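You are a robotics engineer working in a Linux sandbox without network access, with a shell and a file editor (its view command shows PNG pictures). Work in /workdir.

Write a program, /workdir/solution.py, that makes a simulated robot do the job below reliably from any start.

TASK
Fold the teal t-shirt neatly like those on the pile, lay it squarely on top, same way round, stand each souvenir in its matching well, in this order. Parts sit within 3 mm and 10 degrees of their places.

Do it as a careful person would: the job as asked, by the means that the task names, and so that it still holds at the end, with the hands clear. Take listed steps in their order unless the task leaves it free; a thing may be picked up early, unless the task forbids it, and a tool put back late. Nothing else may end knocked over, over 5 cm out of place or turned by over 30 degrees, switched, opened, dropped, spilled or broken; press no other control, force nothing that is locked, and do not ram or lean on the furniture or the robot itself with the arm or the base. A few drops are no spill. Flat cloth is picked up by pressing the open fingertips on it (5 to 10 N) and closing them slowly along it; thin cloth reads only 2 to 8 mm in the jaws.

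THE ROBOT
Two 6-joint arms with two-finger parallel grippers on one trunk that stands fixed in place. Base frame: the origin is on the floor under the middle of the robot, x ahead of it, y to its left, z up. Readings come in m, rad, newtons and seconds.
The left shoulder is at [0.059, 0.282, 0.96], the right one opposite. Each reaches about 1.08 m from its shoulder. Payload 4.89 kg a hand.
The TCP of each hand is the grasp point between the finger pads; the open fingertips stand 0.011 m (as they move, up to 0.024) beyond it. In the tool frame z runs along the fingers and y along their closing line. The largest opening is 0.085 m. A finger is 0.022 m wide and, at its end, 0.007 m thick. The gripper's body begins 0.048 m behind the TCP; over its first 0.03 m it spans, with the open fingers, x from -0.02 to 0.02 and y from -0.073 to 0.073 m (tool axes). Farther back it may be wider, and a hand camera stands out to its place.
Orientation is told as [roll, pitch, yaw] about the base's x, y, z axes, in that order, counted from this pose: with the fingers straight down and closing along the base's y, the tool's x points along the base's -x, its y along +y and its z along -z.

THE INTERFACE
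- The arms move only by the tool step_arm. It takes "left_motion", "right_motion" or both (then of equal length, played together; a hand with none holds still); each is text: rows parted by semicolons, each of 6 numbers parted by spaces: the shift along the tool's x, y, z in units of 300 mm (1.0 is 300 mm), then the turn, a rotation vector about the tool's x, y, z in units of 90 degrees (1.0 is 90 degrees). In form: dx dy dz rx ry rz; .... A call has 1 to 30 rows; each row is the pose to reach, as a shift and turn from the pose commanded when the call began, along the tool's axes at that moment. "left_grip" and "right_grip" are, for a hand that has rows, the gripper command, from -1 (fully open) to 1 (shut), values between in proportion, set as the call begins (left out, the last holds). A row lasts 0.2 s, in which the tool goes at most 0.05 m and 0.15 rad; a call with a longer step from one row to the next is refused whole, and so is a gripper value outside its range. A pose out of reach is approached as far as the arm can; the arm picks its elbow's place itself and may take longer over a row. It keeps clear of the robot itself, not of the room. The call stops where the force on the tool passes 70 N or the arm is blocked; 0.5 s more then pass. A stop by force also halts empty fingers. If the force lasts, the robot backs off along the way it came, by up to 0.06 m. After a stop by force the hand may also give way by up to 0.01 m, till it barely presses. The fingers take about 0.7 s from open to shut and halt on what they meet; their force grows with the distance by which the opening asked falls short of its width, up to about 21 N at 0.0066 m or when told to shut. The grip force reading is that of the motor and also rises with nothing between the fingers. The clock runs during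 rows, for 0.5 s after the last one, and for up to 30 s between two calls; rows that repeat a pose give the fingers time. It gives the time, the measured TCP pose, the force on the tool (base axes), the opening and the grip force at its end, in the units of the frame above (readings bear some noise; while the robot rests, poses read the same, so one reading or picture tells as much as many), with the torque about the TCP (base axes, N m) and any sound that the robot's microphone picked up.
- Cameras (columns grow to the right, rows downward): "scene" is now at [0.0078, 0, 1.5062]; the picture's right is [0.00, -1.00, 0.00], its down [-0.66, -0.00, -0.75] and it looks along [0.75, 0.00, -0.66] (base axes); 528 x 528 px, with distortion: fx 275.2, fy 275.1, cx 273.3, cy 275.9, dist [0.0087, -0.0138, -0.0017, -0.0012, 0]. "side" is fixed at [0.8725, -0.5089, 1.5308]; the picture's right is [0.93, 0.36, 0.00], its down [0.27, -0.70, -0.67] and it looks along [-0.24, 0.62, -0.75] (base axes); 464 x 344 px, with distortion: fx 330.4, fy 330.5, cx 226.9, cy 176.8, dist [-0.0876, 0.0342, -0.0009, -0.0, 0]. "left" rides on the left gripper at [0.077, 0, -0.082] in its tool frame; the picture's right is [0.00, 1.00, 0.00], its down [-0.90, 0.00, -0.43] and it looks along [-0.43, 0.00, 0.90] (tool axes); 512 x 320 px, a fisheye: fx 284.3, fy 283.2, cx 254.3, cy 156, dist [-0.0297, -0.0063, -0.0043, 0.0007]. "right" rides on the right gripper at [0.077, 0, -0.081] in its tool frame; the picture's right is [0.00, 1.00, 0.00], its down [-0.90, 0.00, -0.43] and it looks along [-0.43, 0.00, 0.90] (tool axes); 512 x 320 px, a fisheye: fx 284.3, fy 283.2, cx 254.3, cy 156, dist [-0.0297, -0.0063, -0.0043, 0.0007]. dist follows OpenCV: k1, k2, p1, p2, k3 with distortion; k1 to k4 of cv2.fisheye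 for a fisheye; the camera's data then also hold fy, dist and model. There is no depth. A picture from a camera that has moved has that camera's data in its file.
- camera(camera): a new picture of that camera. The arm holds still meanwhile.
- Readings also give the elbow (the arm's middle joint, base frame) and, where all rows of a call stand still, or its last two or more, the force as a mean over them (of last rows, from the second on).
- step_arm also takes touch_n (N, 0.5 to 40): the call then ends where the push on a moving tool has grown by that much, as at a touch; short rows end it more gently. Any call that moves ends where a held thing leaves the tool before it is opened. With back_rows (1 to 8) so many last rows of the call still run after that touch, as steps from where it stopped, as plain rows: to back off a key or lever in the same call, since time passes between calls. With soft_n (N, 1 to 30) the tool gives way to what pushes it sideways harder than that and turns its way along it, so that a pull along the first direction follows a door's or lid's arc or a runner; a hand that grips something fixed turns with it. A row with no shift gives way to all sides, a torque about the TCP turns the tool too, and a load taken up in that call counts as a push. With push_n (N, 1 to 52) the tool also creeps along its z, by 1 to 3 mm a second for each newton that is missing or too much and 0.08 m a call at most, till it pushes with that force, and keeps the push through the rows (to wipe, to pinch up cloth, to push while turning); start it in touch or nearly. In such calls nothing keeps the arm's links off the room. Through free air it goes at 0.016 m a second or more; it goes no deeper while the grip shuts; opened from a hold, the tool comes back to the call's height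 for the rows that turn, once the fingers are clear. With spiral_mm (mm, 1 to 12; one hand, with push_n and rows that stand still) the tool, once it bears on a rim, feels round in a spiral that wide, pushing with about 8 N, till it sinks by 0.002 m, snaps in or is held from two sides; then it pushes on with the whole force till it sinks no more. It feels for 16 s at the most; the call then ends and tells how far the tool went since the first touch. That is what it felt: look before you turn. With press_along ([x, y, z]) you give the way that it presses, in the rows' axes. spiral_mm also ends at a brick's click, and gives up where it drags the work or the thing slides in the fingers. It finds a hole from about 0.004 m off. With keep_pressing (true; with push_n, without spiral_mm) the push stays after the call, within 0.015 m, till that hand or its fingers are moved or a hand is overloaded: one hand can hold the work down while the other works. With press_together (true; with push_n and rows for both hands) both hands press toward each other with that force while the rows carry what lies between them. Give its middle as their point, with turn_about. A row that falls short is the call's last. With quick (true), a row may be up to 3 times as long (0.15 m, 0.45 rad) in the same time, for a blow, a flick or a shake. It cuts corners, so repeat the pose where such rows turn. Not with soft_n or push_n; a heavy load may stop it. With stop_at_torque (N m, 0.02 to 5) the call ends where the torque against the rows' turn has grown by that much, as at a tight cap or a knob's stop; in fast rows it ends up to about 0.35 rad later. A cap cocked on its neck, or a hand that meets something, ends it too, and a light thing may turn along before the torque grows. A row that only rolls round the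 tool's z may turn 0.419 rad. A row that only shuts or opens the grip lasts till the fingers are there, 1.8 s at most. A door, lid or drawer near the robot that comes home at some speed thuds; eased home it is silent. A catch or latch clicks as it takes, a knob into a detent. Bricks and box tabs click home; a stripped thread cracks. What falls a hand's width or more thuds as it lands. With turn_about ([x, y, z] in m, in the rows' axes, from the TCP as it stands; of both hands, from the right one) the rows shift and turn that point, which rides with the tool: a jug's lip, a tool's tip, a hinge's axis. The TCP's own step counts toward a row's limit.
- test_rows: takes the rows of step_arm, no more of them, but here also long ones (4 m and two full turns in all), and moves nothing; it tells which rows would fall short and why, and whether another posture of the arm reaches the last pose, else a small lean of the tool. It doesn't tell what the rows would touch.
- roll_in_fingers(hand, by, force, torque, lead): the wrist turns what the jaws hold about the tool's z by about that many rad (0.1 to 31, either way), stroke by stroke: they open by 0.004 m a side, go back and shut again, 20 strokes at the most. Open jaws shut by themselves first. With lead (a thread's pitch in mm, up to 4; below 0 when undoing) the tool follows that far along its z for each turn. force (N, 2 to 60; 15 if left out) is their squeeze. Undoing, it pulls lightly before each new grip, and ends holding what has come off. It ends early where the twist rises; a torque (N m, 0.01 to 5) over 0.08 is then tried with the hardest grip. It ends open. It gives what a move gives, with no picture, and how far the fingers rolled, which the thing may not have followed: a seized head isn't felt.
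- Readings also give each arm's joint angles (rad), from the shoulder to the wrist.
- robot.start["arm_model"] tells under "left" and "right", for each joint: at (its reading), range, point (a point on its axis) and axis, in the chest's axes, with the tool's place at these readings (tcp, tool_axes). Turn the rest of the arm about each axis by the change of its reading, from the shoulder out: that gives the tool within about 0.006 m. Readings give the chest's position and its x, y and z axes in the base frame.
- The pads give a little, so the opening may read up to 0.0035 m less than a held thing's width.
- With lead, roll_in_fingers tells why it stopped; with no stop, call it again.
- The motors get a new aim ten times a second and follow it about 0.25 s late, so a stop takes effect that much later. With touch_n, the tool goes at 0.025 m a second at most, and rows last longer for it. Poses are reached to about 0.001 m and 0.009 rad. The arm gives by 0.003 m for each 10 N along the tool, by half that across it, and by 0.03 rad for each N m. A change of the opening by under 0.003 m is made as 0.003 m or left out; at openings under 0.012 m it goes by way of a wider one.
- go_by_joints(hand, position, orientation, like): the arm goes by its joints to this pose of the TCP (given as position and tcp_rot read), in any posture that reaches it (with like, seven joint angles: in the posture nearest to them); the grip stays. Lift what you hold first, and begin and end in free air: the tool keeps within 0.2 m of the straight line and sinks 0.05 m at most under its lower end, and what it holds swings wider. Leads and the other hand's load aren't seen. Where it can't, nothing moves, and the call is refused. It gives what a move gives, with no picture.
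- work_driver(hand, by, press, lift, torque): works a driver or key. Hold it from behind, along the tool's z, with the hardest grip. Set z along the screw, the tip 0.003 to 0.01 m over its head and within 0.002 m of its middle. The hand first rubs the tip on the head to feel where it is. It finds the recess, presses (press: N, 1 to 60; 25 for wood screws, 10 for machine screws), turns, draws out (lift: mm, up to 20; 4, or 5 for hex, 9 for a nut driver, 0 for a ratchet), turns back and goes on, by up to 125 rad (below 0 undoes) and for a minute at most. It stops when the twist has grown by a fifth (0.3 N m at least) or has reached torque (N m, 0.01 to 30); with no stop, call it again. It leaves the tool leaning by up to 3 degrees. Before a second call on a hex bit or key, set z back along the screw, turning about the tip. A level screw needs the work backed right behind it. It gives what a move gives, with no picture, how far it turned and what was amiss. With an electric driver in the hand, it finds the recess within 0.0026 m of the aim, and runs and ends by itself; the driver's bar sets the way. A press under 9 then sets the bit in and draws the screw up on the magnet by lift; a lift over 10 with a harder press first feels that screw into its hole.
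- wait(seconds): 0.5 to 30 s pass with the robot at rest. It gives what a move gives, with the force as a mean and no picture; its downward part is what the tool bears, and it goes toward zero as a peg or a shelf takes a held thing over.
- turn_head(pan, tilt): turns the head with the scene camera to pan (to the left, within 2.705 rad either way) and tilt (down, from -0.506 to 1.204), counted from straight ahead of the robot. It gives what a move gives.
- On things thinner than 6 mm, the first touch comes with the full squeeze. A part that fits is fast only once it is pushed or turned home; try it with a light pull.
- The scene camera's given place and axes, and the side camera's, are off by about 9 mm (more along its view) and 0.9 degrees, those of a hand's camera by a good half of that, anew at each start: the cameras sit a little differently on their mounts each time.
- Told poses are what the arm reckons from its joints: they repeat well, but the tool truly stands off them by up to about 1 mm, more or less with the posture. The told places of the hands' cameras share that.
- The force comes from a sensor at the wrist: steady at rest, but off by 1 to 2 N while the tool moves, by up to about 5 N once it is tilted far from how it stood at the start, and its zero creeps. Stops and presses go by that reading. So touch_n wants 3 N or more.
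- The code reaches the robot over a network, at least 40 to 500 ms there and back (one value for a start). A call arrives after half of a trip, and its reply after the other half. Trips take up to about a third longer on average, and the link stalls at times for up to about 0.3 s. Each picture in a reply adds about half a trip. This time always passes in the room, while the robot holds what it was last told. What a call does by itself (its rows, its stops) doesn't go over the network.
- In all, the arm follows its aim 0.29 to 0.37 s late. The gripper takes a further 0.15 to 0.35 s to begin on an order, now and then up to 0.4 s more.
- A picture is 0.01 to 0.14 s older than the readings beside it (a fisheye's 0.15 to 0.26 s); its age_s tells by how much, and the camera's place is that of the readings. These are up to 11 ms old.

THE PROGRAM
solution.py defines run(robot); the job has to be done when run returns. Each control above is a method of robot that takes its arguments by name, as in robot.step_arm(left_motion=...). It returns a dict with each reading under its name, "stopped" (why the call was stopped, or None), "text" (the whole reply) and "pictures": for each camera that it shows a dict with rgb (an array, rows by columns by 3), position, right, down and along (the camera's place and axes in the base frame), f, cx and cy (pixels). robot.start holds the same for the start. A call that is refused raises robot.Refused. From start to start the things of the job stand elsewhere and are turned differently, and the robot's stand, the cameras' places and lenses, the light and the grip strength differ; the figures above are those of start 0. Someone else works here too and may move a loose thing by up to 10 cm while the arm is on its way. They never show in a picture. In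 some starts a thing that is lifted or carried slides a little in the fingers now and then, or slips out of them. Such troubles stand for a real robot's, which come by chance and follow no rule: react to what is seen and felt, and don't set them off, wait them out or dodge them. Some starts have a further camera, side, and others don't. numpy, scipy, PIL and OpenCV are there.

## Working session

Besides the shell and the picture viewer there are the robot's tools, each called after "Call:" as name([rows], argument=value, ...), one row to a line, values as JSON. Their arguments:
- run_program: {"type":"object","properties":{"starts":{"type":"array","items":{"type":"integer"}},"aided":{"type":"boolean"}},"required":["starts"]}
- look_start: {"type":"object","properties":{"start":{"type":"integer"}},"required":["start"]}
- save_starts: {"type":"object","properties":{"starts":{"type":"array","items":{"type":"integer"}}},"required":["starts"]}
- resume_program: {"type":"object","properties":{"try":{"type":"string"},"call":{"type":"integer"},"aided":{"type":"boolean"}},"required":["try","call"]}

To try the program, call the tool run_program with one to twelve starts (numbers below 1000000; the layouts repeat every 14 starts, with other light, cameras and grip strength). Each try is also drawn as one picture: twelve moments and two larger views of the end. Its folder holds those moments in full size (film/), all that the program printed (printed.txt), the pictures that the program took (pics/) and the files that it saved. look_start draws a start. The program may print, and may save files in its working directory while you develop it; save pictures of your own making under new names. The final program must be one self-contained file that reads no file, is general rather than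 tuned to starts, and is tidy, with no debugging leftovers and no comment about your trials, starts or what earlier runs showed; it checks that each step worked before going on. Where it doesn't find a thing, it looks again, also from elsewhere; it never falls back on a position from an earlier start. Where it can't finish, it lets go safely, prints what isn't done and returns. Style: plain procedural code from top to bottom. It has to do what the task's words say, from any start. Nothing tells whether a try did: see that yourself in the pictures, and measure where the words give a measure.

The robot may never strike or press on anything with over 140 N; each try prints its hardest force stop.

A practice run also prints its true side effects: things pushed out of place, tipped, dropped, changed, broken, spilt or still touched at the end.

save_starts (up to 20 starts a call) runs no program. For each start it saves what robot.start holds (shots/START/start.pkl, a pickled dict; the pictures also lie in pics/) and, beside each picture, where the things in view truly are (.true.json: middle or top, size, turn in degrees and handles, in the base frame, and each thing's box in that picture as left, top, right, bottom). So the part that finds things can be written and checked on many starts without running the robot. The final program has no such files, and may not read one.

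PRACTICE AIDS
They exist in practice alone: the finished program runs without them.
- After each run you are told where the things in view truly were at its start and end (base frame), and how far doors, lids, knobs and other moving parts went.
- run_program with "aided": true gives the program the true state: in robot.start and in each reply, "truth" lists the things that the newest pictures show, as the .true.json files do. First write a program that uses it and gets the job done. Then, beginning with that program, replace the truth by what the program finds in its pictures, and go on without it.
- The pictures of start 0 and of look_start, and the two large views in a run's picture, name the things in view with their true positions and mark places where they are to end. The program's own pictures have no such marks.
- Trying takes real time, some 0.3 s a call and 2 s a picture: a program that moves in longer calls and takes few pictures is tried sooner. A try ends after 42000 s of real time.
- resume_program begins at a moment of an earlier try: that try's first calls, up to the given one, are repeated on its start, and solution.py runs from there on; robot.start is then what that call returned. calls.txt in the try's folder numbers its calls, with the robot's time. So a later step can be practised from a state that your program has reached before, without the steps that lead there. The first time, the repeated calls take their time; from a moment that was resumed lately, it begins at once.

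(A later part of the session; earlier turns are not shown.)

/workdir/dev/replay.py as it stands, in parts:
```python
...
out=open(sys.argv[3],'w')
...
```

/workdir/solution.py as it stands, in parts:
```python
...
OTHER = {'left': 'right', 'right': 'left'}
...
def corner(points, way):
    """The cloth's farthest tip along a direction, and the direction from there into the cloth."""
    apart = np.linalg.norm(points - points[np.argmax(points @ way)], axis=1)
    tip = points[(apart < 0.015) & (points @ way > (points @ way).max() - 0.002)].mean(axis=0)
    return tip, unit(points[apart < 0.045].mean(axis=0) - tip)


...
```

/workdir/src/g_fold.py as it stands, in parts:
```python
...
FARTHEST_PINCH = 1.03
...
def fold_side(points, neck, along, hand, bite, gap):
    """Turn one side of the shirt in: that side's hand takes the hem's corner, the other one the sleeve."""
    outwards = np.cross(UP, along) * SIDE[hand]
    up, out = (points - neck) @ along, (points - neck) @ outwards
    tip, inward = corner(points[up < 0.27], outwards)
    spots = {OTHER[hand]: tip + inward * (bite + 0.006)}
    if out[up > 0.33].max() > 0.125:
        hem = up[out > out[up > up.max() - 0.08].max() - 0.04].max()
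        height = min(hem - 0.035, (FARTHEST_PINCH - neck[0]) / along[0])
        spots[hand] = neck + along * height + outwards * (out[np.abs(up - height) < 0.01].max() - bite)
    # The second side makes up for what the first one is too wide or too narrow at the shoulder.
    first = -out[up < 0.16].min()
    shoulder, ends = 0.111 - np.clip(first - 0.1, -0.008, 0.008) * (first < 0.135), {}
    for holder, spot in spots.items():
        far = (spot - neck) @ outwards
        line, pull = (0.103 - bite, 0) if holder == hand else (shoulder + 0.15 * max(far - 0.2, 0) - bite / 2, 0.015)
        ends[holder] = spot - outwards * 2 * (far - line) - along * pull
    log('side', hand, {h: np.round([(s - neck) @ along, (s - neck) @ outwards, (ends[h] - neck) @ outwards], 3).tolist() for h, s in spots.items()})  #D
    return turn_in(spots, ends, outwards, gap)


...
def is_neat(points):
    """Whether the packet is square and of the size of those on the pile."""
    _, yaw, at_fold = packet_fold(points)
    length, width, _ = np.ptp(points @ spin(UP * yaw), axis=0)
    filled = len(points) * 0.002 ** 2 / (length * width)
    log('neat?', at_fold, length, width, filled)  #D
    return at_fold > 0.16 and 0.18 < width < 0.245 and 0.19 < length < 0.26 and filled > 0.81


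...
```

```bash
cd /workdir && cat src/f_cloth.py && cat dev/final.sh
```

```text
# ---------------------------------------------------------------- seeing and holding cloth

MIDDLE = -0.02
WORK_AREA, HEAP_AREA = (0.46, 1.16, -0.34, 0.4), (0.5, 1.16, -0.4, 0.4)


def cloth_points(pictures, box=WORK_AREA, z=TABLE + 0.003):
    """The places that the shirt covers, each judged by the picture that sees it best."""
    votes = 0
    for picture in pictures:
        bare = (np.abs(picture['red']) < 0.15) & (np.abs(picture['blue']) < 0.25) & (picture['light'] > -1.0)
        view, places = top_view(picture, teal(picture) - 1.0 * bare, box, 0.002, z)
        votes = votes + view / np.linalg.norm(places - picture['position'], axis=-1) ** 6
    patches = blobs(morph(morph(votes > 0, cv2.MORPH_CLOSE, 3), cv2.MORPH_OPEN, 3), 100)
    return places[binary_fill_holes(patches[0])] * [1, 1, 0] if patches else np.zeros((0, 3))


def find_shirt(x=0.78, y=MIDDLE, box=WORK_AREA, z=TABLE + 0.003):
    """Look with both hands from above a place, or else from beside it. Returns the shirt's places and the pictures."""
    for middle in (y, y + 0.15, y - 0.15):
        travel({hand: within_reach(hand, (vec(x, middle + side * 0.15, 1.07), down(-side * np.pi / 2, -0.08)))
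                for hand, side in SIDE.items()}, settle=2)
        pictures = [photo(hand) for hand in HANDS]
        points = cloth_points(pictures, box, z)
        if len(points):
            return points, pictures
    raise Setback('cannot find the shirt')


def corner(points, way):
    """The cloth's farthest tip along a direction, and the direction from there into the cloth."""
    apart = np.linalg.norm(points - points[np.argmax(points @ way)], axis=1)
    tip = points[(apart < 0.015) & (points @ way > (points @ way).max() - 0.002)].mean(axis=0)
    return tip, unit(points[apart < 0.045].mean(axis=0) - tip)


def holds(hand):
    """Whether there is cloth between the shut fingers."""
    return 0.0008 < opening(hand) < 0.02


def tips(hand):
    """Where the hand's fingertips are when shut."""
    p, axes = aim(hand)
    return p + axes[:, 2] * tip_depth(0)


def pinch_pose(hand, spot, across, gap, least=0.0):
    """The pose with the open fingertips on a spot, closing across a direction as nearly as the arm's reach allows."""
    out = outward(hand, spot)
    for share, tilt in product((1, 0.7, 0.4, 0), np.arange(least, 0.9, 0.04)):
        yaw = out + wrap(bearing(across) - out, np.pi) * share
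        tip = level(spot, TABLE + 0.011 * np.sin(tilt)) + heading(yaw) * min(0.03 * tilt, 0.007)
        p, axes = tips_at(tip, down(yaw, tilt), gap)
        if reachable(hand, p, axes) and reachable(hand, p + UP * 0.04, axes):
            return p, axes
    raise Setback('the shirt is out of reach')


def hover(poses, gap):
    """Take the hands to just above their poses, with the fingers open by `gap`."""
    above = {hand: (p + UP * 0.04, axes) for hand, (p, axes) in poses.items()}
    if not travel(above, 0.85, {hand: gap for hand in poses}, settle=2):
        raise Setback('the arms were held up')


def pinch(poses):
    """From just above, press the open fingertips on the cloth, close them and lift. Returns the hands that missed."""
    free = {hand: force(hand)[2] for hand in poses}
    move({hand: [(p + UP * z, axes) for z in (0.012, 0.004, -0.0007)] for hand, (p, axes) in poses.items()},
         0.15, settle=1)
    for _ in range(4):
        push = {hand: force(hand)[2] - free[hand] for hand in poses}
        log('press', np.array(list(push.values())), np.array([1000 * (aim(h)[0][2] - poses[h][0][2]) for h in push]))  #D
        if all(5 < value < 11 for value in push.values()):
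            break
        move({hand: (aim(hand)[0] + UP * (push[hand] - 7.5) * 0.00035, aim(hand)[1]) for hand in poses}, settle=1)
    for rows in (3, 2, 2):
        grip({hand: 0.0 for hand in poses}, rows)
        log('closed', {h: (opening(h), float(force(h)[2]), state['reading'][h + '_gripper_force']) for h in poses})  #D
        if all(opening(hand) < 0.007 for hand in poses):
            break
    move({hand: (aim(hand)[0] + UP * 0.015, aim(hand)[1]) for hand in poses}, 0.1)
    log('lifted', {h: opening(h) for h in poses})  #D
    return [hand for hand in poses if not holds(hand)]


def pinch_at(poses, gap):
    """Pinch the cloth at these poses; a hand that misses tries again."""
    for _ in range(3):
        hover(poses, gap)
        poses = {hand: poses[hand] for hand in pinch(poses)}
        if not poses:
            return
    raise Setback('cannot pinch the shirt')


def pinch_corners(corners, bite, gap):
    """Pinch tips of the cloth (hand -> tip and inward direction), each after a look from close by."""
    def pose(hand, depth):
        tip, inward = corners[hand]
        return pinch_pose(hand, tip + inward * depth, inward, gap)

    corners, misses = dict(corners), 0
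    for _ in range(4):
        hover({hand: pose(hand, bite) for hand in corners}, gap)
        moved = False
        for hand, (tip, inward) in corners.items():
            points = cloth_points([photo(hand)], square_round(tip, 0.07))
            if not len(points):
                raise Setback('the shirt is no longer where it was')
            corners[hand] = corner(points, -inward)[0], inward
            moved |= dist(corners[hand][0], tip) > 0.04
            log('corner', hand, tip, corners[hand][0], inward); true_corner(corners[hand][0])  #D
        if not moved:
            missed = pinch({hand: pose(hand, bite + 0.005 * misses) for hand in corners})
            if not missed:
                return
            corners, misses = {hand: corners[hand] for hand in missed}, misses + 1
    raise Setback('cannot pinch the shirt')


def tipped(hand, tip, axes):
    """The pose with the shut fingertips at a place, tilted away from the arm's base as far as the reach needs."""
    for _ in range(20):
        if posture(hand, *tips_at(tip, axes))[0] > 0.803:
            axes = spin(heading(outward(hand, tip) - np.pi / 2) * 0.03) @ axes
    return tips_at(tip, axes)


def held_at(hand, tip, yaw, tilt):
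    """The pose with the shut fingertips at a place, tilted at least so far and as far as the reach needs."""
    while tilt < 1.3 and posture(hand, *tips_at(tip, down(yaw, tilt)))[0] > 0.803:
        tilt += 0.03
    return tips_at(tip, down(yaw, tilt))


def both(x, height, width, inward, tilt, y=MIDDLE):
    """Poses of both hands abreast, turned toward each other."""
    return {hand: held_at(hand, vec(x, y + SIDE[hand] * width / 2, TABLE + height), -SIDE[hand] * inward, tilt)
            for hand in HANDS}


def haul(steps, speed=0.22, settle=0):
    """Move hands that hold cloth through steps (hand -> pose), and check that they still hold it."""
    done = move({hand: [step[hand] for step in steps] for hand in steps[0]}, speed, 0.7, settle=settle)
    if not all(holds(hand) for hand in steps[0]):
        raise Setback('the shirt slipped out')
    if not done:
        raise Setback('the arms were held up')


def release(hands, gap=0.04):
    """Open the fingers and lift them off the cloth."""
    grip({hand: gap for hand in hands}, 2)
    move({hand: (aim(hand)[0] + UP * 0.03 - aim(hand)[1][:, 2] * 0.03, aim(hand)[1]) for hand in hands}, 0.15)


def draw_taut(x, height, widths, inward, tilt):
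    """Hold the shirt up and draw the hands apart till it pulls. Returns a width just short of that."""
    pulls = []
    for width in widths:
        haul([both(x, height, width, inward, tilt)], settle=2)
        pulls.append((force('right')[1] - force('left')[1]) / 2)
        log('taut', width, pulls[-1] - pulls[0], opening('left'), opening('right'))  #D
        if pulls[-1] > pulls[0] + 1.2:
            return width - 0.006
    return widths[-1]


def lay_away(length, end, width, inward):
    """Lay the shirt, hanging so long, on the table while the hands move away to x = end."""
    start = end - length - 0.03
    haul([both(start, length + 0.04, width, inward, 0.6)], settle=3)
    haul([both(start + length * share, length * (1 - share) + 0.03, width, inward, 0.6 - 0.3 * share)
          for share in (0, 0.5, 0.8, 1)] + [both(end, 0.014, width, inward, 0.3)], 0.2)


# ---------------------------------------------------------------- opening the shirt out

def pick_up(side):
    """Pinch with the right hand the shirt's outermost tip on this side, or else another one that it reaches."""
    points, _ = find_shirt(y=-0.1, box=HEAP_AREA)
    for way in side * np.radians([90, 135, 180, -135, -90]):
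        tip, inward = corner(points, heading(way))
        if dist(tip, arm_base('right')) < 1.0 and tip[0] > state['near'] + 0.02:
            make_way('right')
            pinch_corners({'right': (tip, inward)}, 0.02, 0.045)
            return
    raise Setback('the shirt is out of reach')


def string_out(hand, side):
    """Hang the shirt up by the tip that a hand holds and lay it like a rope toward one side. Returns its two ends."""
    if holds(OTHER[hand]):
        release([OTHER[hand]])
    make_way(hand)
    (start, end), inward = (-0.29, 0.25) if side == 'left' else (0.22, -0.29), -SIDE[hand]
    lift = held_at(hand, level(tips(hand), max(tips(hand)[2], TABLE + 0.25)), inward * 0.6, 0.5)
    haul([{hand: lift}, {hand: held_at(hand, vec(0.78, start, TABLE + 0.62), inward * 0.6, 0.9)}], 0.24, settle=4)
    way = (0.78, 0, 0.57, 0.9), (0.81, 0.48, 0.3, 0.7), (0.83, 0.945, 0.04, 0.4), (0.83, 1, 0.014, 0.4)
    haul([{hand: held_at(hand, vec(x, start + (end - start) * share, TABLE + height), inward * 0.7, tilt)}
          for x, share, height, tilt in way], 0.24)
    release([hand])
    travel({hand: (vec(0.78, MIDDLE - inward * 0.15, 1.07), down(inward * 1.2))})
    points, _ = find_shirt()
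    state['loose_end'] = OTHER[side]
    return {side: corner(points, LEFT * SIDE[side]), OTHER[side]: corner(points, heading(-SIDE[side] * 1.15))}


def rope_ends():
    """String the shirt out by a tip that is still held, best the last rope's loose end, or else by its leftmost one."""
    for hand in (state['loose_end'], OTHER[state['loose_end']]):
        if holds(hand):
            return string_out(hand, hand)
    pick_up(SIDE['left'])
    return string_out('right', 'left')


def near_corners(points):
    """The cloth's left and right corners on the robot's side."""
    return {hand: corner(points, unit(LEFT * SIDE[hand] - AHEAD)) for hand in HANDS}


def shows_hem(points):
    """Whether the cloth ends toward the robot in a straight edge between two square corners, as wide as the hem."""
    left, right = (tip for tip, _ in near_corners(points).values())
    across, half = unit(left - right), dist(left, right) / 2
    aside, inward = np.abs((points - (left + right) / 2) @ across), (points - left) @ np.cross(across, UP)
    band = inward < 0.13
    inside = band & (inward > -0.02) & (aside < half + 0.035)
    filled, stray = (inside & (aside < half)).sum() * 0.002 ** 2 / (0.26 * half), (band & ~inside).sum() * 0.002 ** 2
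    log('hem?', 2 * half, filled, stray * 1e4)  #D
    return 0.14 < half < 0.18 and filled > 0.9 and stray < 0.0009


def spread_out(corners):
    """Lay the shirt out by two tips, again and again, till its hem lies toward the robot. Returns the hem's corners."""
    for _ in range(5):
        apart = dist(corners['left'][0], corners['right'][0])
        log('tips', apart)  #D
        pinch_corners(corners, 0.009, 0.034)
        width = draw_taut(0.78, 0.39, np.arange(min(apart, 0.53) - 0.03, 0.55, 0.02), 1.0, 0.5)
        hook('hung')  #D
        if width < 0.39:
            corners = rope_ends()
            continue
        DEV['tag'] = 'spread'  #D
        length = np.interp(width, (0.42, 0.47), (0.38, 0.35))
        lay_away(length, state['near'] + length + 0.06, width, 0.6)
        release(HANDS)
        points, _ = find_shirt()
        corners = near_corners(points)
        if shows_hem(points):
            return corners
        # The next tips are the corner that stands out most toward the robot and the tip across from it.
        across = min(HANDS, key=lambda hand: (corners[hand][0] - LEFT * MIDDLE) @ (LEFT * SIDE[hand] - AHEAD))
        corners[across] = corner(points, LEFT * SIDE[across])
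    raise Setback('the shirt stays tangled')


def take_hem(corners):
    """Hold the shirt up by the corners of its hem. Returns how far apart the hands are."""
    apart = dist(corners['left'][0], corners['right'][0])
    DEV['tag'] = 'hem'; log('hem apart', apart)  #D
    pinch_corners(corners, 0.002, 0.03)
    haul([both(0.76, 0.25, apart - 0.035, 0.7, 0.4)])
    return draw_taut(0.7, 0.53, apart + np.arange(-0.035, 0.02, 0.012), 0.7, 0.7)


def put_down():
    """Lower whatever the hands hold onto the middle of the table, clear of the pile, and let go."""
    hands = [hand for hand in HANDS if holds(hand)]
    width = min(dist(tips('left'), tips('right')), 0.26) * (len(hands) == 2)
    steps = [both(0.8, height, width, 0.6, 0.6, MIDDLE + 0.09 * ('home' in state)) for height in (0.42, 0.05)]
    if len(hands) == 1:
        make_way(*hands)
    if hands:
        lift = {hand: held_at(hand, level(tips(hand), TABLE + 0.42), -SIDE[hand] * 0.6, 0.6) for hand in hands}
        move({hand: [step[hand] for step in [lift] + steps] for hand in hands})
        state['top'] = PILE_TOP
    release(HANDS)
#!/bin/bash
# final build: no dev lines, no hooks
cd /workdir; cat src/[a-y]_*.py | grep -v '#D$' | python3 -c "
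import sys,re
s=sys.stdin.read(); s=re.sub(r'\n+(# -{20,})',r'\n\n\n\1',s); s=re.sub(r'\n{4,}','\n\n\n',s); sys.stdout.write(s.rstrip()+'\n')" > ${1:-solution.py}
python3 -c "import ast;ast.parse(open('${1:-solution.py}').read())"
```

```bash
cd /workdir && python3 - <<'EOF'
s=open('src/g_fold.py').read()
a=s.index("    tip, inward = corner(points[up < 0.27], outwards)\n")
b=s.index("    log('side', hand,")
new='''    tip, inward = corner(points[up < 0.27], outwards)
    sleeve = tip + inward * (bite + 0.006)
    # The second side makes up for what the first one is too wide or too narrow at the shoulder.
    first, far = -out[up < 0.16].min(), (sleeve - neck) @ outwards
    line = 0.109 - np.clip(first - 0.098, -0.008, 0.008) * (first < 0.135) + 0.15 * max(far - 0.2, 0) - bite / 2
    spots, ends = {OTHER[hand]: sleeve}, {OTHER[hand]: sleeve - outwards * 2 * (far - line) - along * 0.015}
    if out[up > 0.33].max() > 0.125:
        hem = up[out > out[up > up.max() - 0.08].max() - 0.04].max()
        height = min(hem - 0.035, (FARTHEST_PINCH - neck[0]) / along[0])
        spots[hand] = neck + along * height + outwards * (out[np.abs(up - height) < 0.01].max() - bite)
        # The hem's half is folded narrower, so that it stays hidden under the collar's half.
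        ends[hand] = neck + along * height + outwards * 0.018
'''
s=s[:a]+new+s[b:]
s=s.replace("return at_fold > 0.16 and","return at_fold > 0.155 and")
open('src/g_fold.py','w').write(s)
EOF
bash dev/final.sh && awk 'length>120' solution.py | wc -l && diff solution.py old/final035.py; python3 dev/replay.py solution.py 032_start82 /tmp/x.txt 2>&1 | tail -5
```

```text
0
1620,1624c1620
<     sleeve = tip + inward * (bite + 0.006)
<     # The second side makes up for what the first one is too wide or too narrow at the shoulder.
<     first, far = -out[up < 0.16].min(), (sleeve - neck) @ outwards
<     line = 0.109 - np.clip(first - 0.098, -0.008, 0.008) * (first < 0.135) + 0.15 * max(far - 0.2, 0) - bite / 2
<     spots, ends = {OTHER[hand]: sleeve}, {OTHER[hand]: sleeve - outwards * 2 * (far - line) - along * 0.015}
---
>     spots = {OTHER[hand]: tip + inward * (bite + 0.006)}
1629,1630c1625,1631
<         # The hem's half is folded narrower, so that it stays hidden under the collar's half.
<         ends[hand] = neck + along * height + outwards * 0.018
---
>     # The second side makes up for what the first one is too wide or too narrow at the shoulder.
>     first = -out[up < 0.16].min()
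>     shoulder, ends = 0.111 - np.clip(first - 0.1, -0.008, 0.008) * (first < 0.135), {}
>     for holder, spot in spots.items():
>         far = (spot - neck) @ outwards
>         line, pull = (0.103 - bite, 0) if holder == hand else (shoulder + 0.15 * max(far - 0.2, 0) - bite / 2, 0.015)
>         ends[holder] = spot - outwards * 2 * (far - line) - along * pull
1680c1681
<     return at_fold > 0.155 and 0.18 < width < 0.245 and 0.19 < length < 0.26 and filled > 0.81
---
>     return at_fold > 0.16 and 0.18 < width < 0.245 and 0.19 < length < 0.26 and filled > 0.81
done ['house', 'cube', 'vase', 'pawn', 'tower']
```

```bash
cd /workdir && python3 dev/t74.py '035_*' 2>&1 | tail -30; ls -d tries/035* 2>/dev/null | head -3; ls; nproc
```

```text
035 90 L 460 w 317 324 326 328 n3 | strip  -93   97  -91  105  -81  107  -69  114  -59  119 | pile -106  102 x -120  128
035 91 L 457 w 340 340 342 341 n3 | strip -111   86  -99   90  -83  100  -66  103  -52  104 | pile -111  100 x -121  113
035 92 L 484 w 339 343 344 343 n3 | strip -103   97  -99   98  -84  104  -73  112  -63  121 | pile -100  109 x -122  129
035 93 L 484 w 328 332 332 336 n3 | strip -110  101 -107   98 -101   98 -100   99  -95  100 | pile -125  116 x -126  120
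035 94 L 462 w 342 339 343 342 n3 | strip  -84  110  -79  105  -81  101  -77   97  -77   87 | pile -108  105 x -124  122
035 95 L 483 w 325 329 334 337 n3 | strip -124   79 -111   82  -99   86  -89   86  -85   86 | pile -105  106 x -121  122
035 96 L 468 w 332 334 336 338 n3 | strip -105  100  -93   98  -79  104  -61  112  -43  118 | pile -114   99 x -130  118
035 97 L 472 w 335 335 341 340 n3 | strip -110   98 -104  100  -87  112  -73  120  -57  128 | pile -101  107 x -125  111
035 98 L 475 w 325 326 328 332 n3 | strip  -99  115  -97  109  -90  102  -83   99  -78   94 | pile -111  124 x -119  127
035 99 L 463 w 318 320 326 330 n3 | strip -107   90 -107   95  -93  104  -81  113  -68  117 | pile -106  130 x -117  128
035 142 L 477 w 329 335 336 339 n3 | strip -106   93 -104   92  -90   96  -80  100  -74   99 | pile -103  110 x -126  123
035 143 L 463 w 337 339 341 342 n3 | strip -106  101  -95  105  -81  115  -67  125  -51  130 | pile -110  109 x -123  125
dev
old
pics
runs
shots
solution.py
src
start0
v
2
```

```bash
cd /workdir && cp solution.py old/final036.py && rm -rf old/src036 && cp -r src old/src036
```

```text
(no output)
```

Call:
run_program(starts=[144,145,146,147,148,149,150,151,152,153,154,155])

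```text
start 144: the program ran to its end; ended at 576 s after 277 calls; force stops 0; side effects: none; picture: runs/036_start144/film.png
truly, at the start (base frame, m): teal t-shirt middle [0.742, -0.218, 0.766], its own corners (two of the hem, then the upper outer ends) [[0.685, -0.236, 0.746], [0.716, -0.192, 0.742], [0.748, -0.253, 0.741], [0.755, -0.073, 0.747]], the middle of its top edge [0.786, -0.184, 0.742], 20% lying open; souvenir stand middle [0.774, 0.062, 0.747], turned 11.0 degrees; white souvenir pawn middle [0.856, 0.294, 0.762], turned 96.0 degrees; yellow souvenir cube middle [0.687, 0.196, 0.752], turned -104.0 degrees; red souvenir house middle [0.925, 0.181, 0.758], turned -4.0 degrees; purple souvenir tower middle [0.923, -0.034, 0.767], turned -161.0 degrees; orange souvenir vase middle [0.614, 0.033, 0.763], turned 38.0 degrees
truly, at the end (base frame, m): teal t-shirt middle [0.847, -0.578, 0.797], its own corners (two of the hem, then the upper outer ends) [[0.946, -0.549, 0.784], [0.943, -0.6, 0.786], [0.914, -0.576, 0.795], [0.92, -0.589, 0.801]], the middle of its top edge [0.96, -0.573, 0.783], 26% lying open; souvenir stand middle [0.775, 0.065, 0.747], turned 12.0 degrees; white souvenir pawn middle [0.744, 0.103, 0.77], turned 110.0 degrees; yellow souvenir cube middle [0.79, 0.113, 0.76], turned -78.0 degrees; red souvenir house middle [0.775, 0.065, 0.766], turned 12.0 degrees; purple souvenir tower middle [0.763, 0.016, 0.775], turned -168.0 degrees; orange souvenir vase middle [0.808, 0.025, 0.771], turned 40.0 degrees; folded teal t-shirt middle [0.853, -0.576, 0.771], turned -85.0 degrees; folded teal t-shirt middle [0.868, -0.577, 0.75], turned -88.0 degrees

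start 145: the program ran to its end; ended at 500 s after 280 calls; force stops 0; side effects: none; picture: runs/036_start145/film.png
truly, at the start (base frame, m): teal t-shirt middle [0.836, -0.254, 0.766], its own corners (two of the hem, then the upper outer ends) [[0.779, -0.273, 0.746], [0.809, -0.228, 0.742], [0.843, -0.288, 0.741], [0.846, -0.109, 0.747]], the middle of its top edge [0.879, -0.219, 0.742], 21% lying open; souvenir stand middle [0.927, 0.188, 0.747], turned -145.0 degrees; white souvenir pawn middle [0.689, 0.013, 0.762], turned -130.0 degrees; yellow souvenir cube middle [0.709, 0.223, 0.752], turned 115.0 degrees; red souvenir house middle [0.786, 0.151, 0.758], turned -64.0 degrees; purple souvenir tower middle [0.72, 0.13, 0.767], turned -17.0 degrees; orange souvenir vase middle [0.65, 0.092, 0.763], turned 89.0 degrees
truly, at the end (base frame, m): teal t-shirt middle [0.847, -0.64, 0.797], its own corners (two of the hem, then the upper outer ends) [[0.961, -0.583, 0.789], [0.982, -0.663, 0.797], [0.894, -0.597, 0.811], [0.879, -0.639, 0.791]], the middle of its top edge [0.959, -0.612, 0.804], 25% lying open; souvenir stand middle [0.92, 0.187, 0.747], turned -147.0 degrees; white souvenir pawn middle [0.963, 0.162, 0.77], turned -62.0 degrees; yellow souvenir cube middle [0.925, 0.137, 0.76], turned 123.0 degrees; red souvenir house middle [0.92, 0.188, 0.766], turned -146.0 degrees; purple souvenir tower middle [0.913, 0.236, 0.775], turned 34.0 degrees; orange souvenir vase middle [0.874, 0.212, 0.771], turned 84.0 degrees

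start 146: the program ran to its end; ended at 509 s after 270 calls; force stops 0; side effects: none; picture: runs/036_start146/film.png
truly, at the start (base frame, m): teal t-shirt middle [0.754, -0.257, 0.766], its own corners (two of the hem, then the upper outer ends) [[0.713, -0.301, 0.746], [0.719, -0.247, 0.742], [0.777, -0.284, 0.741], [0.695, -0.124, 0.747]], the middle of its top edge [0.776, -0.206, 0.742], 20% lying open; souvenir stand middle [0.897, 0.117, 0.747], turned 65.0 degrees; white souvenir pawn middle [0.736, 0.244, 0.762], turned -51.0 degrees; yellow souvenir cube middle [0.808, 0.228, 0.752], turned 91.0 degrees; red souvenir house middle [0.641, 0.013, 0.758], turned -78.0 degrees; purple souvenir tower middle [0.657, 0.287, 0.767], turned -132.0 degrees; orange souvenir vase middle [0.642, 0.14, 0.763], turned 129.0 degrees
truly, at the end (base frame, m): teal t-shirt middle [0.823, -0.514, 0.797], its own corners (two of the hem, then the upper outer ends) [[0.961, -0.522, 0.79], [0.899, -0.613, 0.785], [0.878, -0.544, 0.801], [0.859, -0.548, 0.796]], the middle of its top edge [0.927, -0.567, 0.798], 27% lying open; souvenir stand middle [0.898, 0.117, 0.747], turned 66.0 degrees; white souvenir pawn middle [0.849, 0.115, 0.77], turned -43.0 degrees; yellow souvenir cube middle [0.868, 0.158, 0.76], turned 66.0 degrees; red souvenir house middle [0.898, 0.118, 0.766], turned -114.0 degrees; purple souvenir tower middle [0.931, 0.079, 0.775], turned -115.0 degrees; orange souvenir vase middle [0.95, 0.121, 0.771], turned -171.0 degrees; folded teal t-shirt middle [0.83, -0.517, 0.771], turned -119.0 degrees; folded teal t-shirt middle [0.835, -0.521, 0.75], turned -121.0 degrees

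start 147: the program ran to its end; ended at 487 s after 276 calls; force stops 0; side effects: none; picture: runs/036_start147/film.png
truly, at the start (base frame, m): teal t-shirt middle [0.835, -0.301, 0.766], its own corners (two of the hem, then the upper outer ends) [[0.785, -0.334, 0.746], [0.802, -0.283, 0.742], [0.851, -0.332, 0.741], [0.805, -0.158, 0.747]], the middle of its top edge [0.867, -0.255, 0.742], 20% lying open; souvenir stand middle [0.894, 0.064, 0.747], turned 99.0 degrees; white souvenir pawn middle [0.864, -0.193, 0.762], turned -167.0 degrees; yellow souvenir cube middle [0.727, 0.041, 0.752], turned 64.0 degrees; red souvenir house middle [0.684, 0.149, 0.758], turned -83.0 degrees; purple souvenir tower middle [0.738, 0.204, 0.767], turned 44.0 degrees; orange souvenir vase middle [0.753, -0.107, 0.763], turned -84.0 degrees
truly, at the end (base frame, m): teal t-shirt middle [0.74, -0.738, 0.797], its own corners (two of the hem, then the upper outer ends) [[0.851, -0.708, 0.789], [0.845, -0.752, 0.785], [0.776, -0.68, 0.802], [0.805, -0.762, 0.812]], the middle of its top edge [0.855, -0.726, 0.788], 25% lying open; souvenir stand middle [0.897, 0.065, 0.747], turned 99.0 degrees; white souvenir pawn middle [0.856, 0.036, 0.77], turned -159.0 degrees; yellow souvenir cube middle [0.85, 0.081, 0.76], turned 99.0 degrees; red souvenir house middle [0.897, 0.066, 0.766], turned -81.0 degrees; purple souvenir tower middle [0.945, 0.05, 0.775], turned 98.0 degrees; orange souvenir vase middle [0.938, 0.096, 0.771], turned -37.0 degrees

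start 148: the program ran to its end; ended at 634 s after 295 calls; force stops 0; side effects: none; picture: runs/036_start148/film.png
truly, at the start (base frame, m): teal t-shirt middle [0.85, -0.216, 0.766], its own corners (two of the hem, then the upper outer ends) [[0.805, -0.255, 0.746], [0.815, -0.202, 0.742], [0.87, -0.245, 0.741], [0.803, -0.078, 0.747]], the middle of its top edge [0.876, -0.167, 0.742], 20% lying open; souvenir stand middle [0.823, 0.086, 0.747], turned -4.0 degrees; white souvenir pawn middle [0.82, 0.266, 0.762], turned 59.0 degrees; yellow souvenir cube middle [0.883, 0.304, 0.752], turned 54.0 degrees; red souvenir house middle [0.711, 0.308, 0.758], turned -83.0 degrees; purple souvenir tower middle [0.64, 0.168, 0.767], turned 102.0 degrees; orange souvenir vase middle [0.636, 0.23, 0.763], turned 82.0 degrees
truly, at the end (base frame, m): teal t-shirt middle [0.731, -0.532, 0.799], its own corners (two of the hem, then the upper outer ends) [[0.806, -0.469, 0.814], [0.852, -0.541, 0.79], [0.793, -0.511, 0.813], [0.799, -0.514, 0.791]], the middle of its top edge [0.846, -0.528, 0.791], 24% lying open; souvenir stand middle [0.824, 0.084, 0.747], turned -4.0 degrees; white souvenir pawn middle [0.806, 0.131, 0.77], turned 56.0 degrees; yellow souvenir cube middle [0.85, 0.127, 0.76], turned 87.0 degrees; red souvenir house middle [0.824, 0.084, 0.766], turned 176.0 degrees; purple souvenir tower middle [0.799, 0.04, 0.775], turned 86.0 degrees; orange souvenir vase middle [0.845, 0.038, 0.771], turned 73.0 degrees; folded teal t-shirt middle [0.738, -0.532, 0.771], turned -78.0 degrees; folded teal t-shirt middle [0.754, -0.527, 0.75], turned -82.0 degrees

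start 149: the program ran to its end; ended at 481 s after 263 calls; force stops 0; side effects: none; picture: runs/036_start149/film.png
truly, at the start (base frame, m): teal t-shirt middle [0.826, -0.127, 0.766], its own corners (two of the hem, then the upper outer ends) [[0.766, -0.125, 0.746], [0.81, -0.094, 0.742], [0.821, -0.162, 0.741], [0.886, 0.006, 0.747]], the middle of its top edge [0.879, -0.109, 0.742], 20% lying open; souvenir stand middle [0.845, 0.183, 0.747], turned -108.0 degrees; white souvenir pawn middle [0.733, 0.337, 0.762], turned -16.0 degrees; yellow souvenir cube middle [0.638, 0.005, 0.752], turned -35.0 degrees; red souvenir house middle [0.721, 0.276, 0.758], turned -120.0 degrees; purple souvenir tower middle [0.63, 0.242, 0.767], turned 35.0 degrees; orange souvenir vase middle [0.826, 0.339, 0.763], turned -170.0 degrees
truly, at the end (base frame, m): teal t-shirt middle [0.844, -0.494, 0.796], its own corners (two of the hem, then the upper outer ends) [[0.92, -0.409, 0.792], [0.987, -0.501, 0.785], [0.867, -0.438, 0.801], [0.919, -0.451, 0.798]], the middle of its top edge [0.955, -0.456, 0.799], 27% lying open; souvenir stand middle [0.843, 0.182, 0.747], turned -107.0 degrees; white souvenir pawn middle [0.892, 0.19, 0.77], turned -8.0 degrees; yellow souvenir cube middle [0.878, 0.146, 0.76], turned -17.0 degrees; red souvenir house middle [0.842, 0.183, 0.766], turned -107.0 degrees; purple souvenir tower middle [0.805, 0.216, 0.775], turned 72.0 degrees; orange souvenir vase middle [0.793, 0.173, 0.771], turned -178.0 degrees; folded teal t-shirt middle [0.847, -0.493, 0.771], turned -59.0 degrees; folded teal t-shirt middle [0.858, -0.492, 0.75], turned -62.0 degrees
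Not done: the shirt; the shirt does not lie squarely on the pile

start 150: the program ran to its end; ended at 510 s after 272 calls; force stops 0; side effects: none; picture: runs/036_start150/film.png
truly, at the start (base frame, m): teal t-shirt middle [0.825, -0.372, 0.766], its own corners (two of the hem, then the upper outer ends) [[0.767, -0.389, 0.746], [0.799, -0.345, 0.742], [0.83, -0.407, 0.741], [0.841, -0.227, 0.747]], the middle of its top edge [0.869, -0.339, 0.742], 20% lying open; souvenir stand middle [0.869, 0.124, 0.747], turned 100.0 degrees; white souvenir pawn middle [0.857, -0.002, 0.762], turned -74.0 degrees; yellow souvenir cube middle [0.611, -0.056, 0.752], turned 96.0 degrees; red souvenir house middle [0.747, 0.219, 0.758], turned 76.0 degrees; purple souvenir tower middle [0.666, 0.046, 0.767], turned 58.0 degrees; orange souvenir vase middle [0.637, 0.136, 0.763], turned 144.0 degrees
truly, at the end (base frame, m): teal t-shirt middle [0.856, -0.618, 0.796], its own corners (two of the hem, then the upper outer ends) [[0.971, -0.581, 0.795], [0.998, -0.651, 0.793], [0.884, -0.58, 0.807], [0.916, -0.595, 0.799]], the middle of its top edge [0.97, -0.613, 0.799], 26% lying open; souvenir stand middle [0.874, 0.123, 0.747], turned 100.0 degrees; white souvenir pawn middle [0.834, 0.094, 0.77], turned -77.0 degrees; yellow souvenir cube middle [0.826, 0.138, 0.76], turned 100.0 degrees; red souvenir house middle [0.874, 0.123, 0.766], turned 100.0 degrees; purple souvenir tower middle [0.923, 0.109, 0.775], turned 99.0 degrees; orange souvenir vase middle [0.915, 0.155, 0.771], turned 148.0 degrees

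start 151: the program ran to its end; ended at 487 s after 297 calls; force stops 0; side effects: none; picture: runs/036_start151/film.png
truly, at the start (base frame, m): teal t-shirt middle [0.748, -0.418, 0.766], its own corners (two of the hem, then the upper outer ends) [[0.689, -0.425, 0.746], [0.727, -0.387, 0.742], [0.749, -0.453, 0.741], [0.787, -0.277, 0.747]], the middle of its top edge [0.798, -0.392, 0.742], 21% lying open; souvenir stand middle [0.858, -0.077, 0.747], turned 115.0 degrees; white souvenir pawn middle [0.664, 0.009, 0.762], turned -45.0 degrees; yellow souvenir cube middle [1.024, 0.005, 0.752], turned -155.0 degrees; red souvenir house middle [0.732, -0.113, 0.758], turned -95.0 degrees; purple souvenir tower middle [0.612, -0.113, 0.767], turned -46.0 degrees; orange souvenir vase middle [0.806, 0.099, 0.763], turned 23.0 degrees; folded teal t-shirt middle [0.812, -0.707, 0.771], turned -77.0 degrees; folded teal t-shirt middle [0.826, -0.705, 0.75], turned -80.0 degrees
truly, at the end (base frame, m): teal t-shirt middle [0.805, -0.712, 0.798], its own corners (two of the hem, then the upper outer ends) [[0.906, -0.663, 0.796], [0.901, -0.729, 0.785], [0.87, -0.678, 0.816], [0.871, -0.71, 0.79]], the middle of its top edge [0.916, -0.692, 0.788], 25% lying open; souvenir stand middle [0.85, -0.074, 0.747], turned 115.0 degrees; white souvenir pawn middle [0.819, -0.113, 0.77], turned -24.0 degrees; yellow souvenir cube middle [0.799, -0.071, 0.76], turned -155.0 degrees; red souvenir house middle [0.85, -0.074, 0.766], turned 115.0 degrees; purple souvenir tower middle [0.9, -0.076, 0.775], turned -65.0 degrees; orange souvenir vase middle [0.882, -0.033, 0.771], turned 59.0 degrees

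start 152: the program ran to its end; ended at 567 s after 279 calls; force stops 0; side effects: none; picture: runs/036_start152/film.png
truly, at the start (base frame, m): teal t-shirt middle [0.767, -0.253, 0.766], its own corners (two of the hem, then the upper outer ends) [[0.714, -0.283, 0.746], [0.735, -0.233, 0.742], [0.78, -0.285, 0.741], [0.748, -0.108, 0.747]], the middle of its top edge [0.802, -0.21, 0.742], 20% lying open; souvenir stand middle [0.92, 0.2, 0.747], turned -39.0 degrees; white souvenir pawn middle [0.876, 0.046, 0.762], turned -68.0 degrees; yellow souvenir cube middle [0.681, 0.136, 0.752], turned -98.0 degrees; red souvenir house middle [0.647, 0.21, 0.758], turned -144.0 degrees; purple souvenir tower middle [0.702, 0.182, 0.767], turned -83.0 degrees; orange souvenir vase middle [0.755, 0.185, 0.763], turned 159.0 degrees
truly, at the end (base frame, m): teal t-shirt middle [0.769, -0.624, 0.796], its own corners (two of the hem, then the upper outer ends) [[0.872, -0.565, 0.789], [0.893, -0.645, 0.793], [0.819, -0.592, 0.813], [0.826, -0.625, 0.792]], the middle of its top edge [0.886, -0.609, 0.786], 27% lying open; souvenir stand middle [0.921, 0.198, 0.747], turned -39.0 degrees; white souvenir pawn middle [0.931, 0.248, 0.77], turned -20.0 degrees; yellow souvenir cube middle [0.968, 0.219, 0.76], turned -39.0 degrees; red souvenir house middle [0.921, 0.198, 0.766], turned 141.0 degrees; purple souvenir tower middle [0.875, 0.177, 0.775], turned -39.0 degrees; orange souvenir vase middle [0.91, 0.148, 0.771], turned 148.0 degrees; folded teal t-shirt middle [0.784, -0.622, 0.771], turned -79.0 degrees; folded teal t-shirt middle [0.8, -0.618, 0.75], turned -83.0 degrees

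start 153: the program ran to its end; ended at 469 s after 271 calls; force stops 0; side effects: none; picture: runs/036_start153/film.png
truly, at the start (base frame, m): teal t-shirt middle [0.72, -0.195, 0.766], its own corners (two of the hem, then the upper outer ends) [[0.668, -0.224, 0.746], [0.689, -0.175, 0.742], [0.734, -0.228, 0.741], [0.703, -0.05, 0.747]], the middle of its top edge [0.756, -0.153, 0.742], 20% lying open; souvenir stand middle [0.918, 0.205, 0.747], turned 13.0 degrees; white souvenir pawn middle [0.794, 0.245, 0.762], turned 153.0 degrees; yellow souvenir cube middle [0.721, 0.106, 0.752], turned 10.0 degrees; red souvenir house middle [0.714, 0.003, 0.758], turned -34.0 degrees; purple souvenir tower middle [0.788, 0.05, 0.767], turned -107.0 degrees; orange souvenir vase middle [0.707, 0.22, 0.763], turned 45.0 degrees
truly, at the end (base frame, m): teal t-shirt middle [0.847, -0.591, 0.797], its own corners (two of the hem, then the upper outer ends) [[0.972, -0.6, 0.786], [0.919, -0.657, 0.792], [0.911, -0.596, 0.808], [0.905, -0.625, 0.797]], the middle of its top edge [0.954, -0.64, 0.783], 26% lying open; souvenir stand middle [0.916, 0.204, 0.747], turned 15.0 degrees; white souvenir pawn middle [0.884, 0.243, 0.77], turned 143.0 degrees; yellow souvenir cube middle [0.928, 0.254, 0.76], turned 15.0 degrees; red souvenir house middle [0.916, 0.204, 0.766], turned 15.0 degrees; purple souvenir tower middle [0.906, 0.154, 0.775], turned -75.0 degrees; orange souvenir vase middle [0.95, 0.167, 0.771], turned 100.0 degrees; folded teal t-shirt middle [0.857, -0.603, 0.771], turned -117.0 degrees

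start 154: the program ran to its end; ended at 477 s after 270 calls; force stops 0; side effects: none; picture: runs/036_start154/film.png
truly, at the start (base frame, m): teal t-shirt middle [0.744, -0.255, 0.766], its own corners (two of the hem, then the upper outer ends) [[0.692, -0.284, 0.746], [0.713, -0.235, 0.742], [0.758, -0.288, 0.741], [0.727, -0.11, 0.747]], the middle of its top edge [0.78, -0.213, 0.742], 20% lying open; souvenir stand middle [0.896, 0.136, 0.747], turned -163.0 degrees; white souvenir pawn middle [0.691, 0.142, 0.762], turned -91.0 degrees; yellow souvenir cube middle [0.836, 0.264, 0.752], turned 6.0 degrees; red souvenir house middle [0.809, 0.013, 0.758], turned -1.0 degrees; purple souvenir tower middle [0.677, 0.294, 0.767], turned 101.0 degrees; orange souvenir vase middle [0.708, -0.007, 0.763], turned 61.0 degrees
truly, at the end (base frame, m): teal t-shirt middle [0.879, -0.5, 0.797], its own corners (two of the hem, then the upper outer ends) [[0.988, -0.526, 0.787], [0.927, -0.607, 0.784], [0.938, -0.536, 0.807], [0.922, -0.53, 0.8]], the middle of its top edge [0.973, -0.576, 0.788], 27% lying open; souvenir stand middle [0.889, 0.135, 0.747], turned -163.0 degrees; white souvenir pawn middle [0.922, 0.097, 0.77], turned -84.0 degrees; yellow souvenir cube middle [0.878, 0.085, 0.76], turned 17.0 degrees; red souvenir house middle [0.888, 0.134, 0.766], turned 17.0 degrees; purple souvenir tower middle [0.896, 0.184, 0.775], turned 107.0 degrees; orange souvenir vase middle [0.852, 0.17, 0.771], turned 72.0 degrees; folded teal t-shirt middle [0.892, -0.507, 0.771], turned -123.0 degrees

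start 155: the program ran to its end; ended at 542 s after 317 calls; force stops 0; side effects: none; picture: runs/036_start155/film.png
truly, at the start (base frame, m): teal t-shirt middle [0.861, -0.228, 0.766], its own corners (two of the hem, then the upper outer ends) [[0.818, -0.27, 0.746], [0.825, -0.217, 0.742], [0.882, -0.255, 0.741], [0.804, -0.094, 0.747]], the middle of its top edge [0.883, -0.177, 0.742], 20% lying open; souvenir stand middle [0.885, 0.235, 0.747], turned -54.0 degrees; white souvenir pawn middle [0.821, 0.095, 0.762], turned 174.0 degrees; yellow souvenir cube middle [0.729, 0.234, 0.752], turned 75.0 degrees; red souvenir house middle [1.028, -0.001, 0.758], turned 112.0 degrees; purple souvenir tower middle [0.764, -0.145, 0.767], turned 67.0 degrees; orange souvenir vase middle [0.749, -0.033, 0.763], turned 11.0 degrees
truly, at the end (base frame, m): teal t-shirt middle [0.811, -0.623, 0.794], its own corners (two of the hem, then the upper outer ends) [[0.946, -0.607, 0.784], [0.866, -0.756, 0.746], [0.884, -0.633, 0.799], [0.861, -0.645, 0.798]], the middle of its top edge [0.919, -0.651, 0.79], 28% lying open; souvenir stand middle [0.884, 0.232, 0.747], turned -56.0 degrees; white souvenir pawn middle [0.909, 0.276, 0.77], turned 171.0 degrees; yellow souvenir cube middle [0.935, 0.238, 0.76], turned 34.0 degrees; red souvenir house middle [0.884, 0.233, 0.766], turned 124.0 degrees; purple souvenir tower middle [0.834, 0.225, 0.775], turned -54.0 degrees; orange souvenir vase middle [0.861, 0.187, 0.771], turned 7.0 degrees; folded teal t-shirt middle [0.813, -0.613, 0.771], turned -106.0 degrees; folded teal t-shirt middle [0.821, -0.621, 0.75], turned -109.0 degrees
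Not done: the shirt; the shirt does not lie squarely on the pile
```

```bash
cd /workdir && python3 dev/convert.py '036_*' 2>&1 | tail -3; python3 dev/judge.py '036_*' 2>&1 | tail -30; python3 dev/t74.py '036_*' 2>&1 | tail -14
```

```text
036_start153 ready5 clear12 rope7 spread2 hem2 sides6 half2 fetch2 result1 return2 seat-17
036_start154 ready5 clear10 rope7 spread2 hem2 sides6 half2 fetch3 result1 return3 seat-17
036_start155 ready5 clear19 rope8 spread2 hem2 sides6 half2 fetch2 result1 return2 seat-17
036_start144    neat? 0.181 0.228 0.204 0.89  x -0.122 0.116 y -0.108 0.101   square? [0.    0.001] -0.041 0.006 825 True [ 0.81 -0.26  0.17]
036_start145    neat? 0.183 0.217 0.205 0.897  x -0.119 0.124 y -0.107 0.101   square? [ 0.002 -0.001] -0.054 0.004 804 True [ 0.75 -0.3   0.34]
036_start146    neat? 0.189 0.221 0.213 0.864  x -0.117 0.126 y -0.111 0.108   square? [0.004 0.004] -0.05 0.0 815 True [ 0.79 -0.3   0.61]
036_start147    neat? 0.173 0.224 0.204 0.887  x -0.122 0.123 y -0.105 0.098   square? [ 0.001 -0.003] -0.044 0.008 790 True [ 0.69 -0.25  0.05]
036_start148    neat? 0.163 0.227 0.185 0.895  x -0.125 0.128 y -0.110 0.097   square? [0.006 0.003] -0.045 0.01 850 True [ 0.69 -0.24  0.05]
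036_start149    neat? 0.182 0.219 0.201 0.911  x -0.122 0.134 y -0.123 0.109   square? [0.012 0.016] -0.048 -0.002 762 False [ 0.73 -0.3   0.6 ]
036_start150    neat? 0.182 0.216 0.194 0.914  x -0.123 0.123 y -0.104 0.104   square? [ 0.001 -0.004] -0.059 0.01 763 True [ 0.8  -0.27  0.16]
036_start151    neat? 0.176 0.223 0.198 0.897  x -0.122 0.112 y -0.099 0.102   square? [ 0.    -0.005] -0.046 -0.002 830 True [ 0.71 -0.29  0.29]
036_start152    neat? 0.19 0.227 0.221 0.868  x -0.126 0.112 y -0.109 0.113   square? [0.004 0.006] -0.048 0.002 825 True [ 0.69 -0.25  0.16]
036_start153    neat? 0.182 0.231 0.2 0.913  x -0.130 0.115 y -0.098 0.112   square? [0.008 0.005] -0.051 0.006 810 True [ 0.79 -0.3   0.54]
036_start154    neat? 0.192 0.227 0.214 0.894  x -0.125 0.119 y -0.107 0.103   square? [ 0.003 -0.001] -0.05 -0.008 767 True [ 0.82 -0.27  0.39]
036_start155    neat? 0.182 0.221 0.205 0.901  x -0.115 0.128 y -0.132 0.101   square? [0.006 0.025] -0.044 0.003 794 False [ 0.81 -0.26  0.39]
036 144 L 462 w 340 340 342 344 n3 | strip -104   93 -102   81  -98   75  -90   67  -82   63 | pile -108  101 x -122  116
036 145 L 464 w 326 332 338 342 n3 | strip  -96  102  -88  101  -77  104  -60  108  -43  113 | pile -106  101 x -119  123
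036 146 L 466 w 316 326 330 332 n3 | strip  -97   98  -97  101  -89   94  -81   94  -71   93 | pile -111  108 x -117  126
036 147 L 469 w 334 337 341 338 n3 | strip  -99   97  -92   91  -81   87  -75   86  -70   78 | pile -104   98 x -122  122
036 148 L 461 w 336 335 336 337 n3 | strip -107   72  -94   73  -83   76  -70   76  -61   71 | pile -110   97 x -125  128
036 149 L 480 w 322 326 330 336 n3 | strip  -95  100  -90   97  -81  100  -67  103  -55  105 | pile -123  109 x -122  133
036 150 L 483 w 322 327 332 334 n3 | strip -117   71 -108   77  -90   85  -74   92  -62   96 | pile -103  103 x -122  122
036 151 L 465 w 334 334 336 340 n3 | strip  -95  100  -87   96  -75   91  -67   84  -60   77 | pile  -98  102 x -122  112
036 152 L 455 w 341 344 343 344 n3 | strip  -97  115  -93  104  -83   99  -72   99  -56   92 | pile -108  113 x -125  111
036 153 L 474 w 322 330 334 334 n3 | strip -115   84 -103   86  -86   97  -68  103  -53  105 | pile  -98  112 x -130  114
036 154 L 463 w 330 332 338 342 n3 | strip -100  106  -94  104  -82  104  -67  113  -48  120 | pile -106  103 x -125  118
036 155 L 483 w 334 332 334 336 n3 | strip -106   98  -92  100  -76  110  -62  115  -52  121 | pile -132  101 x -114  127
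```

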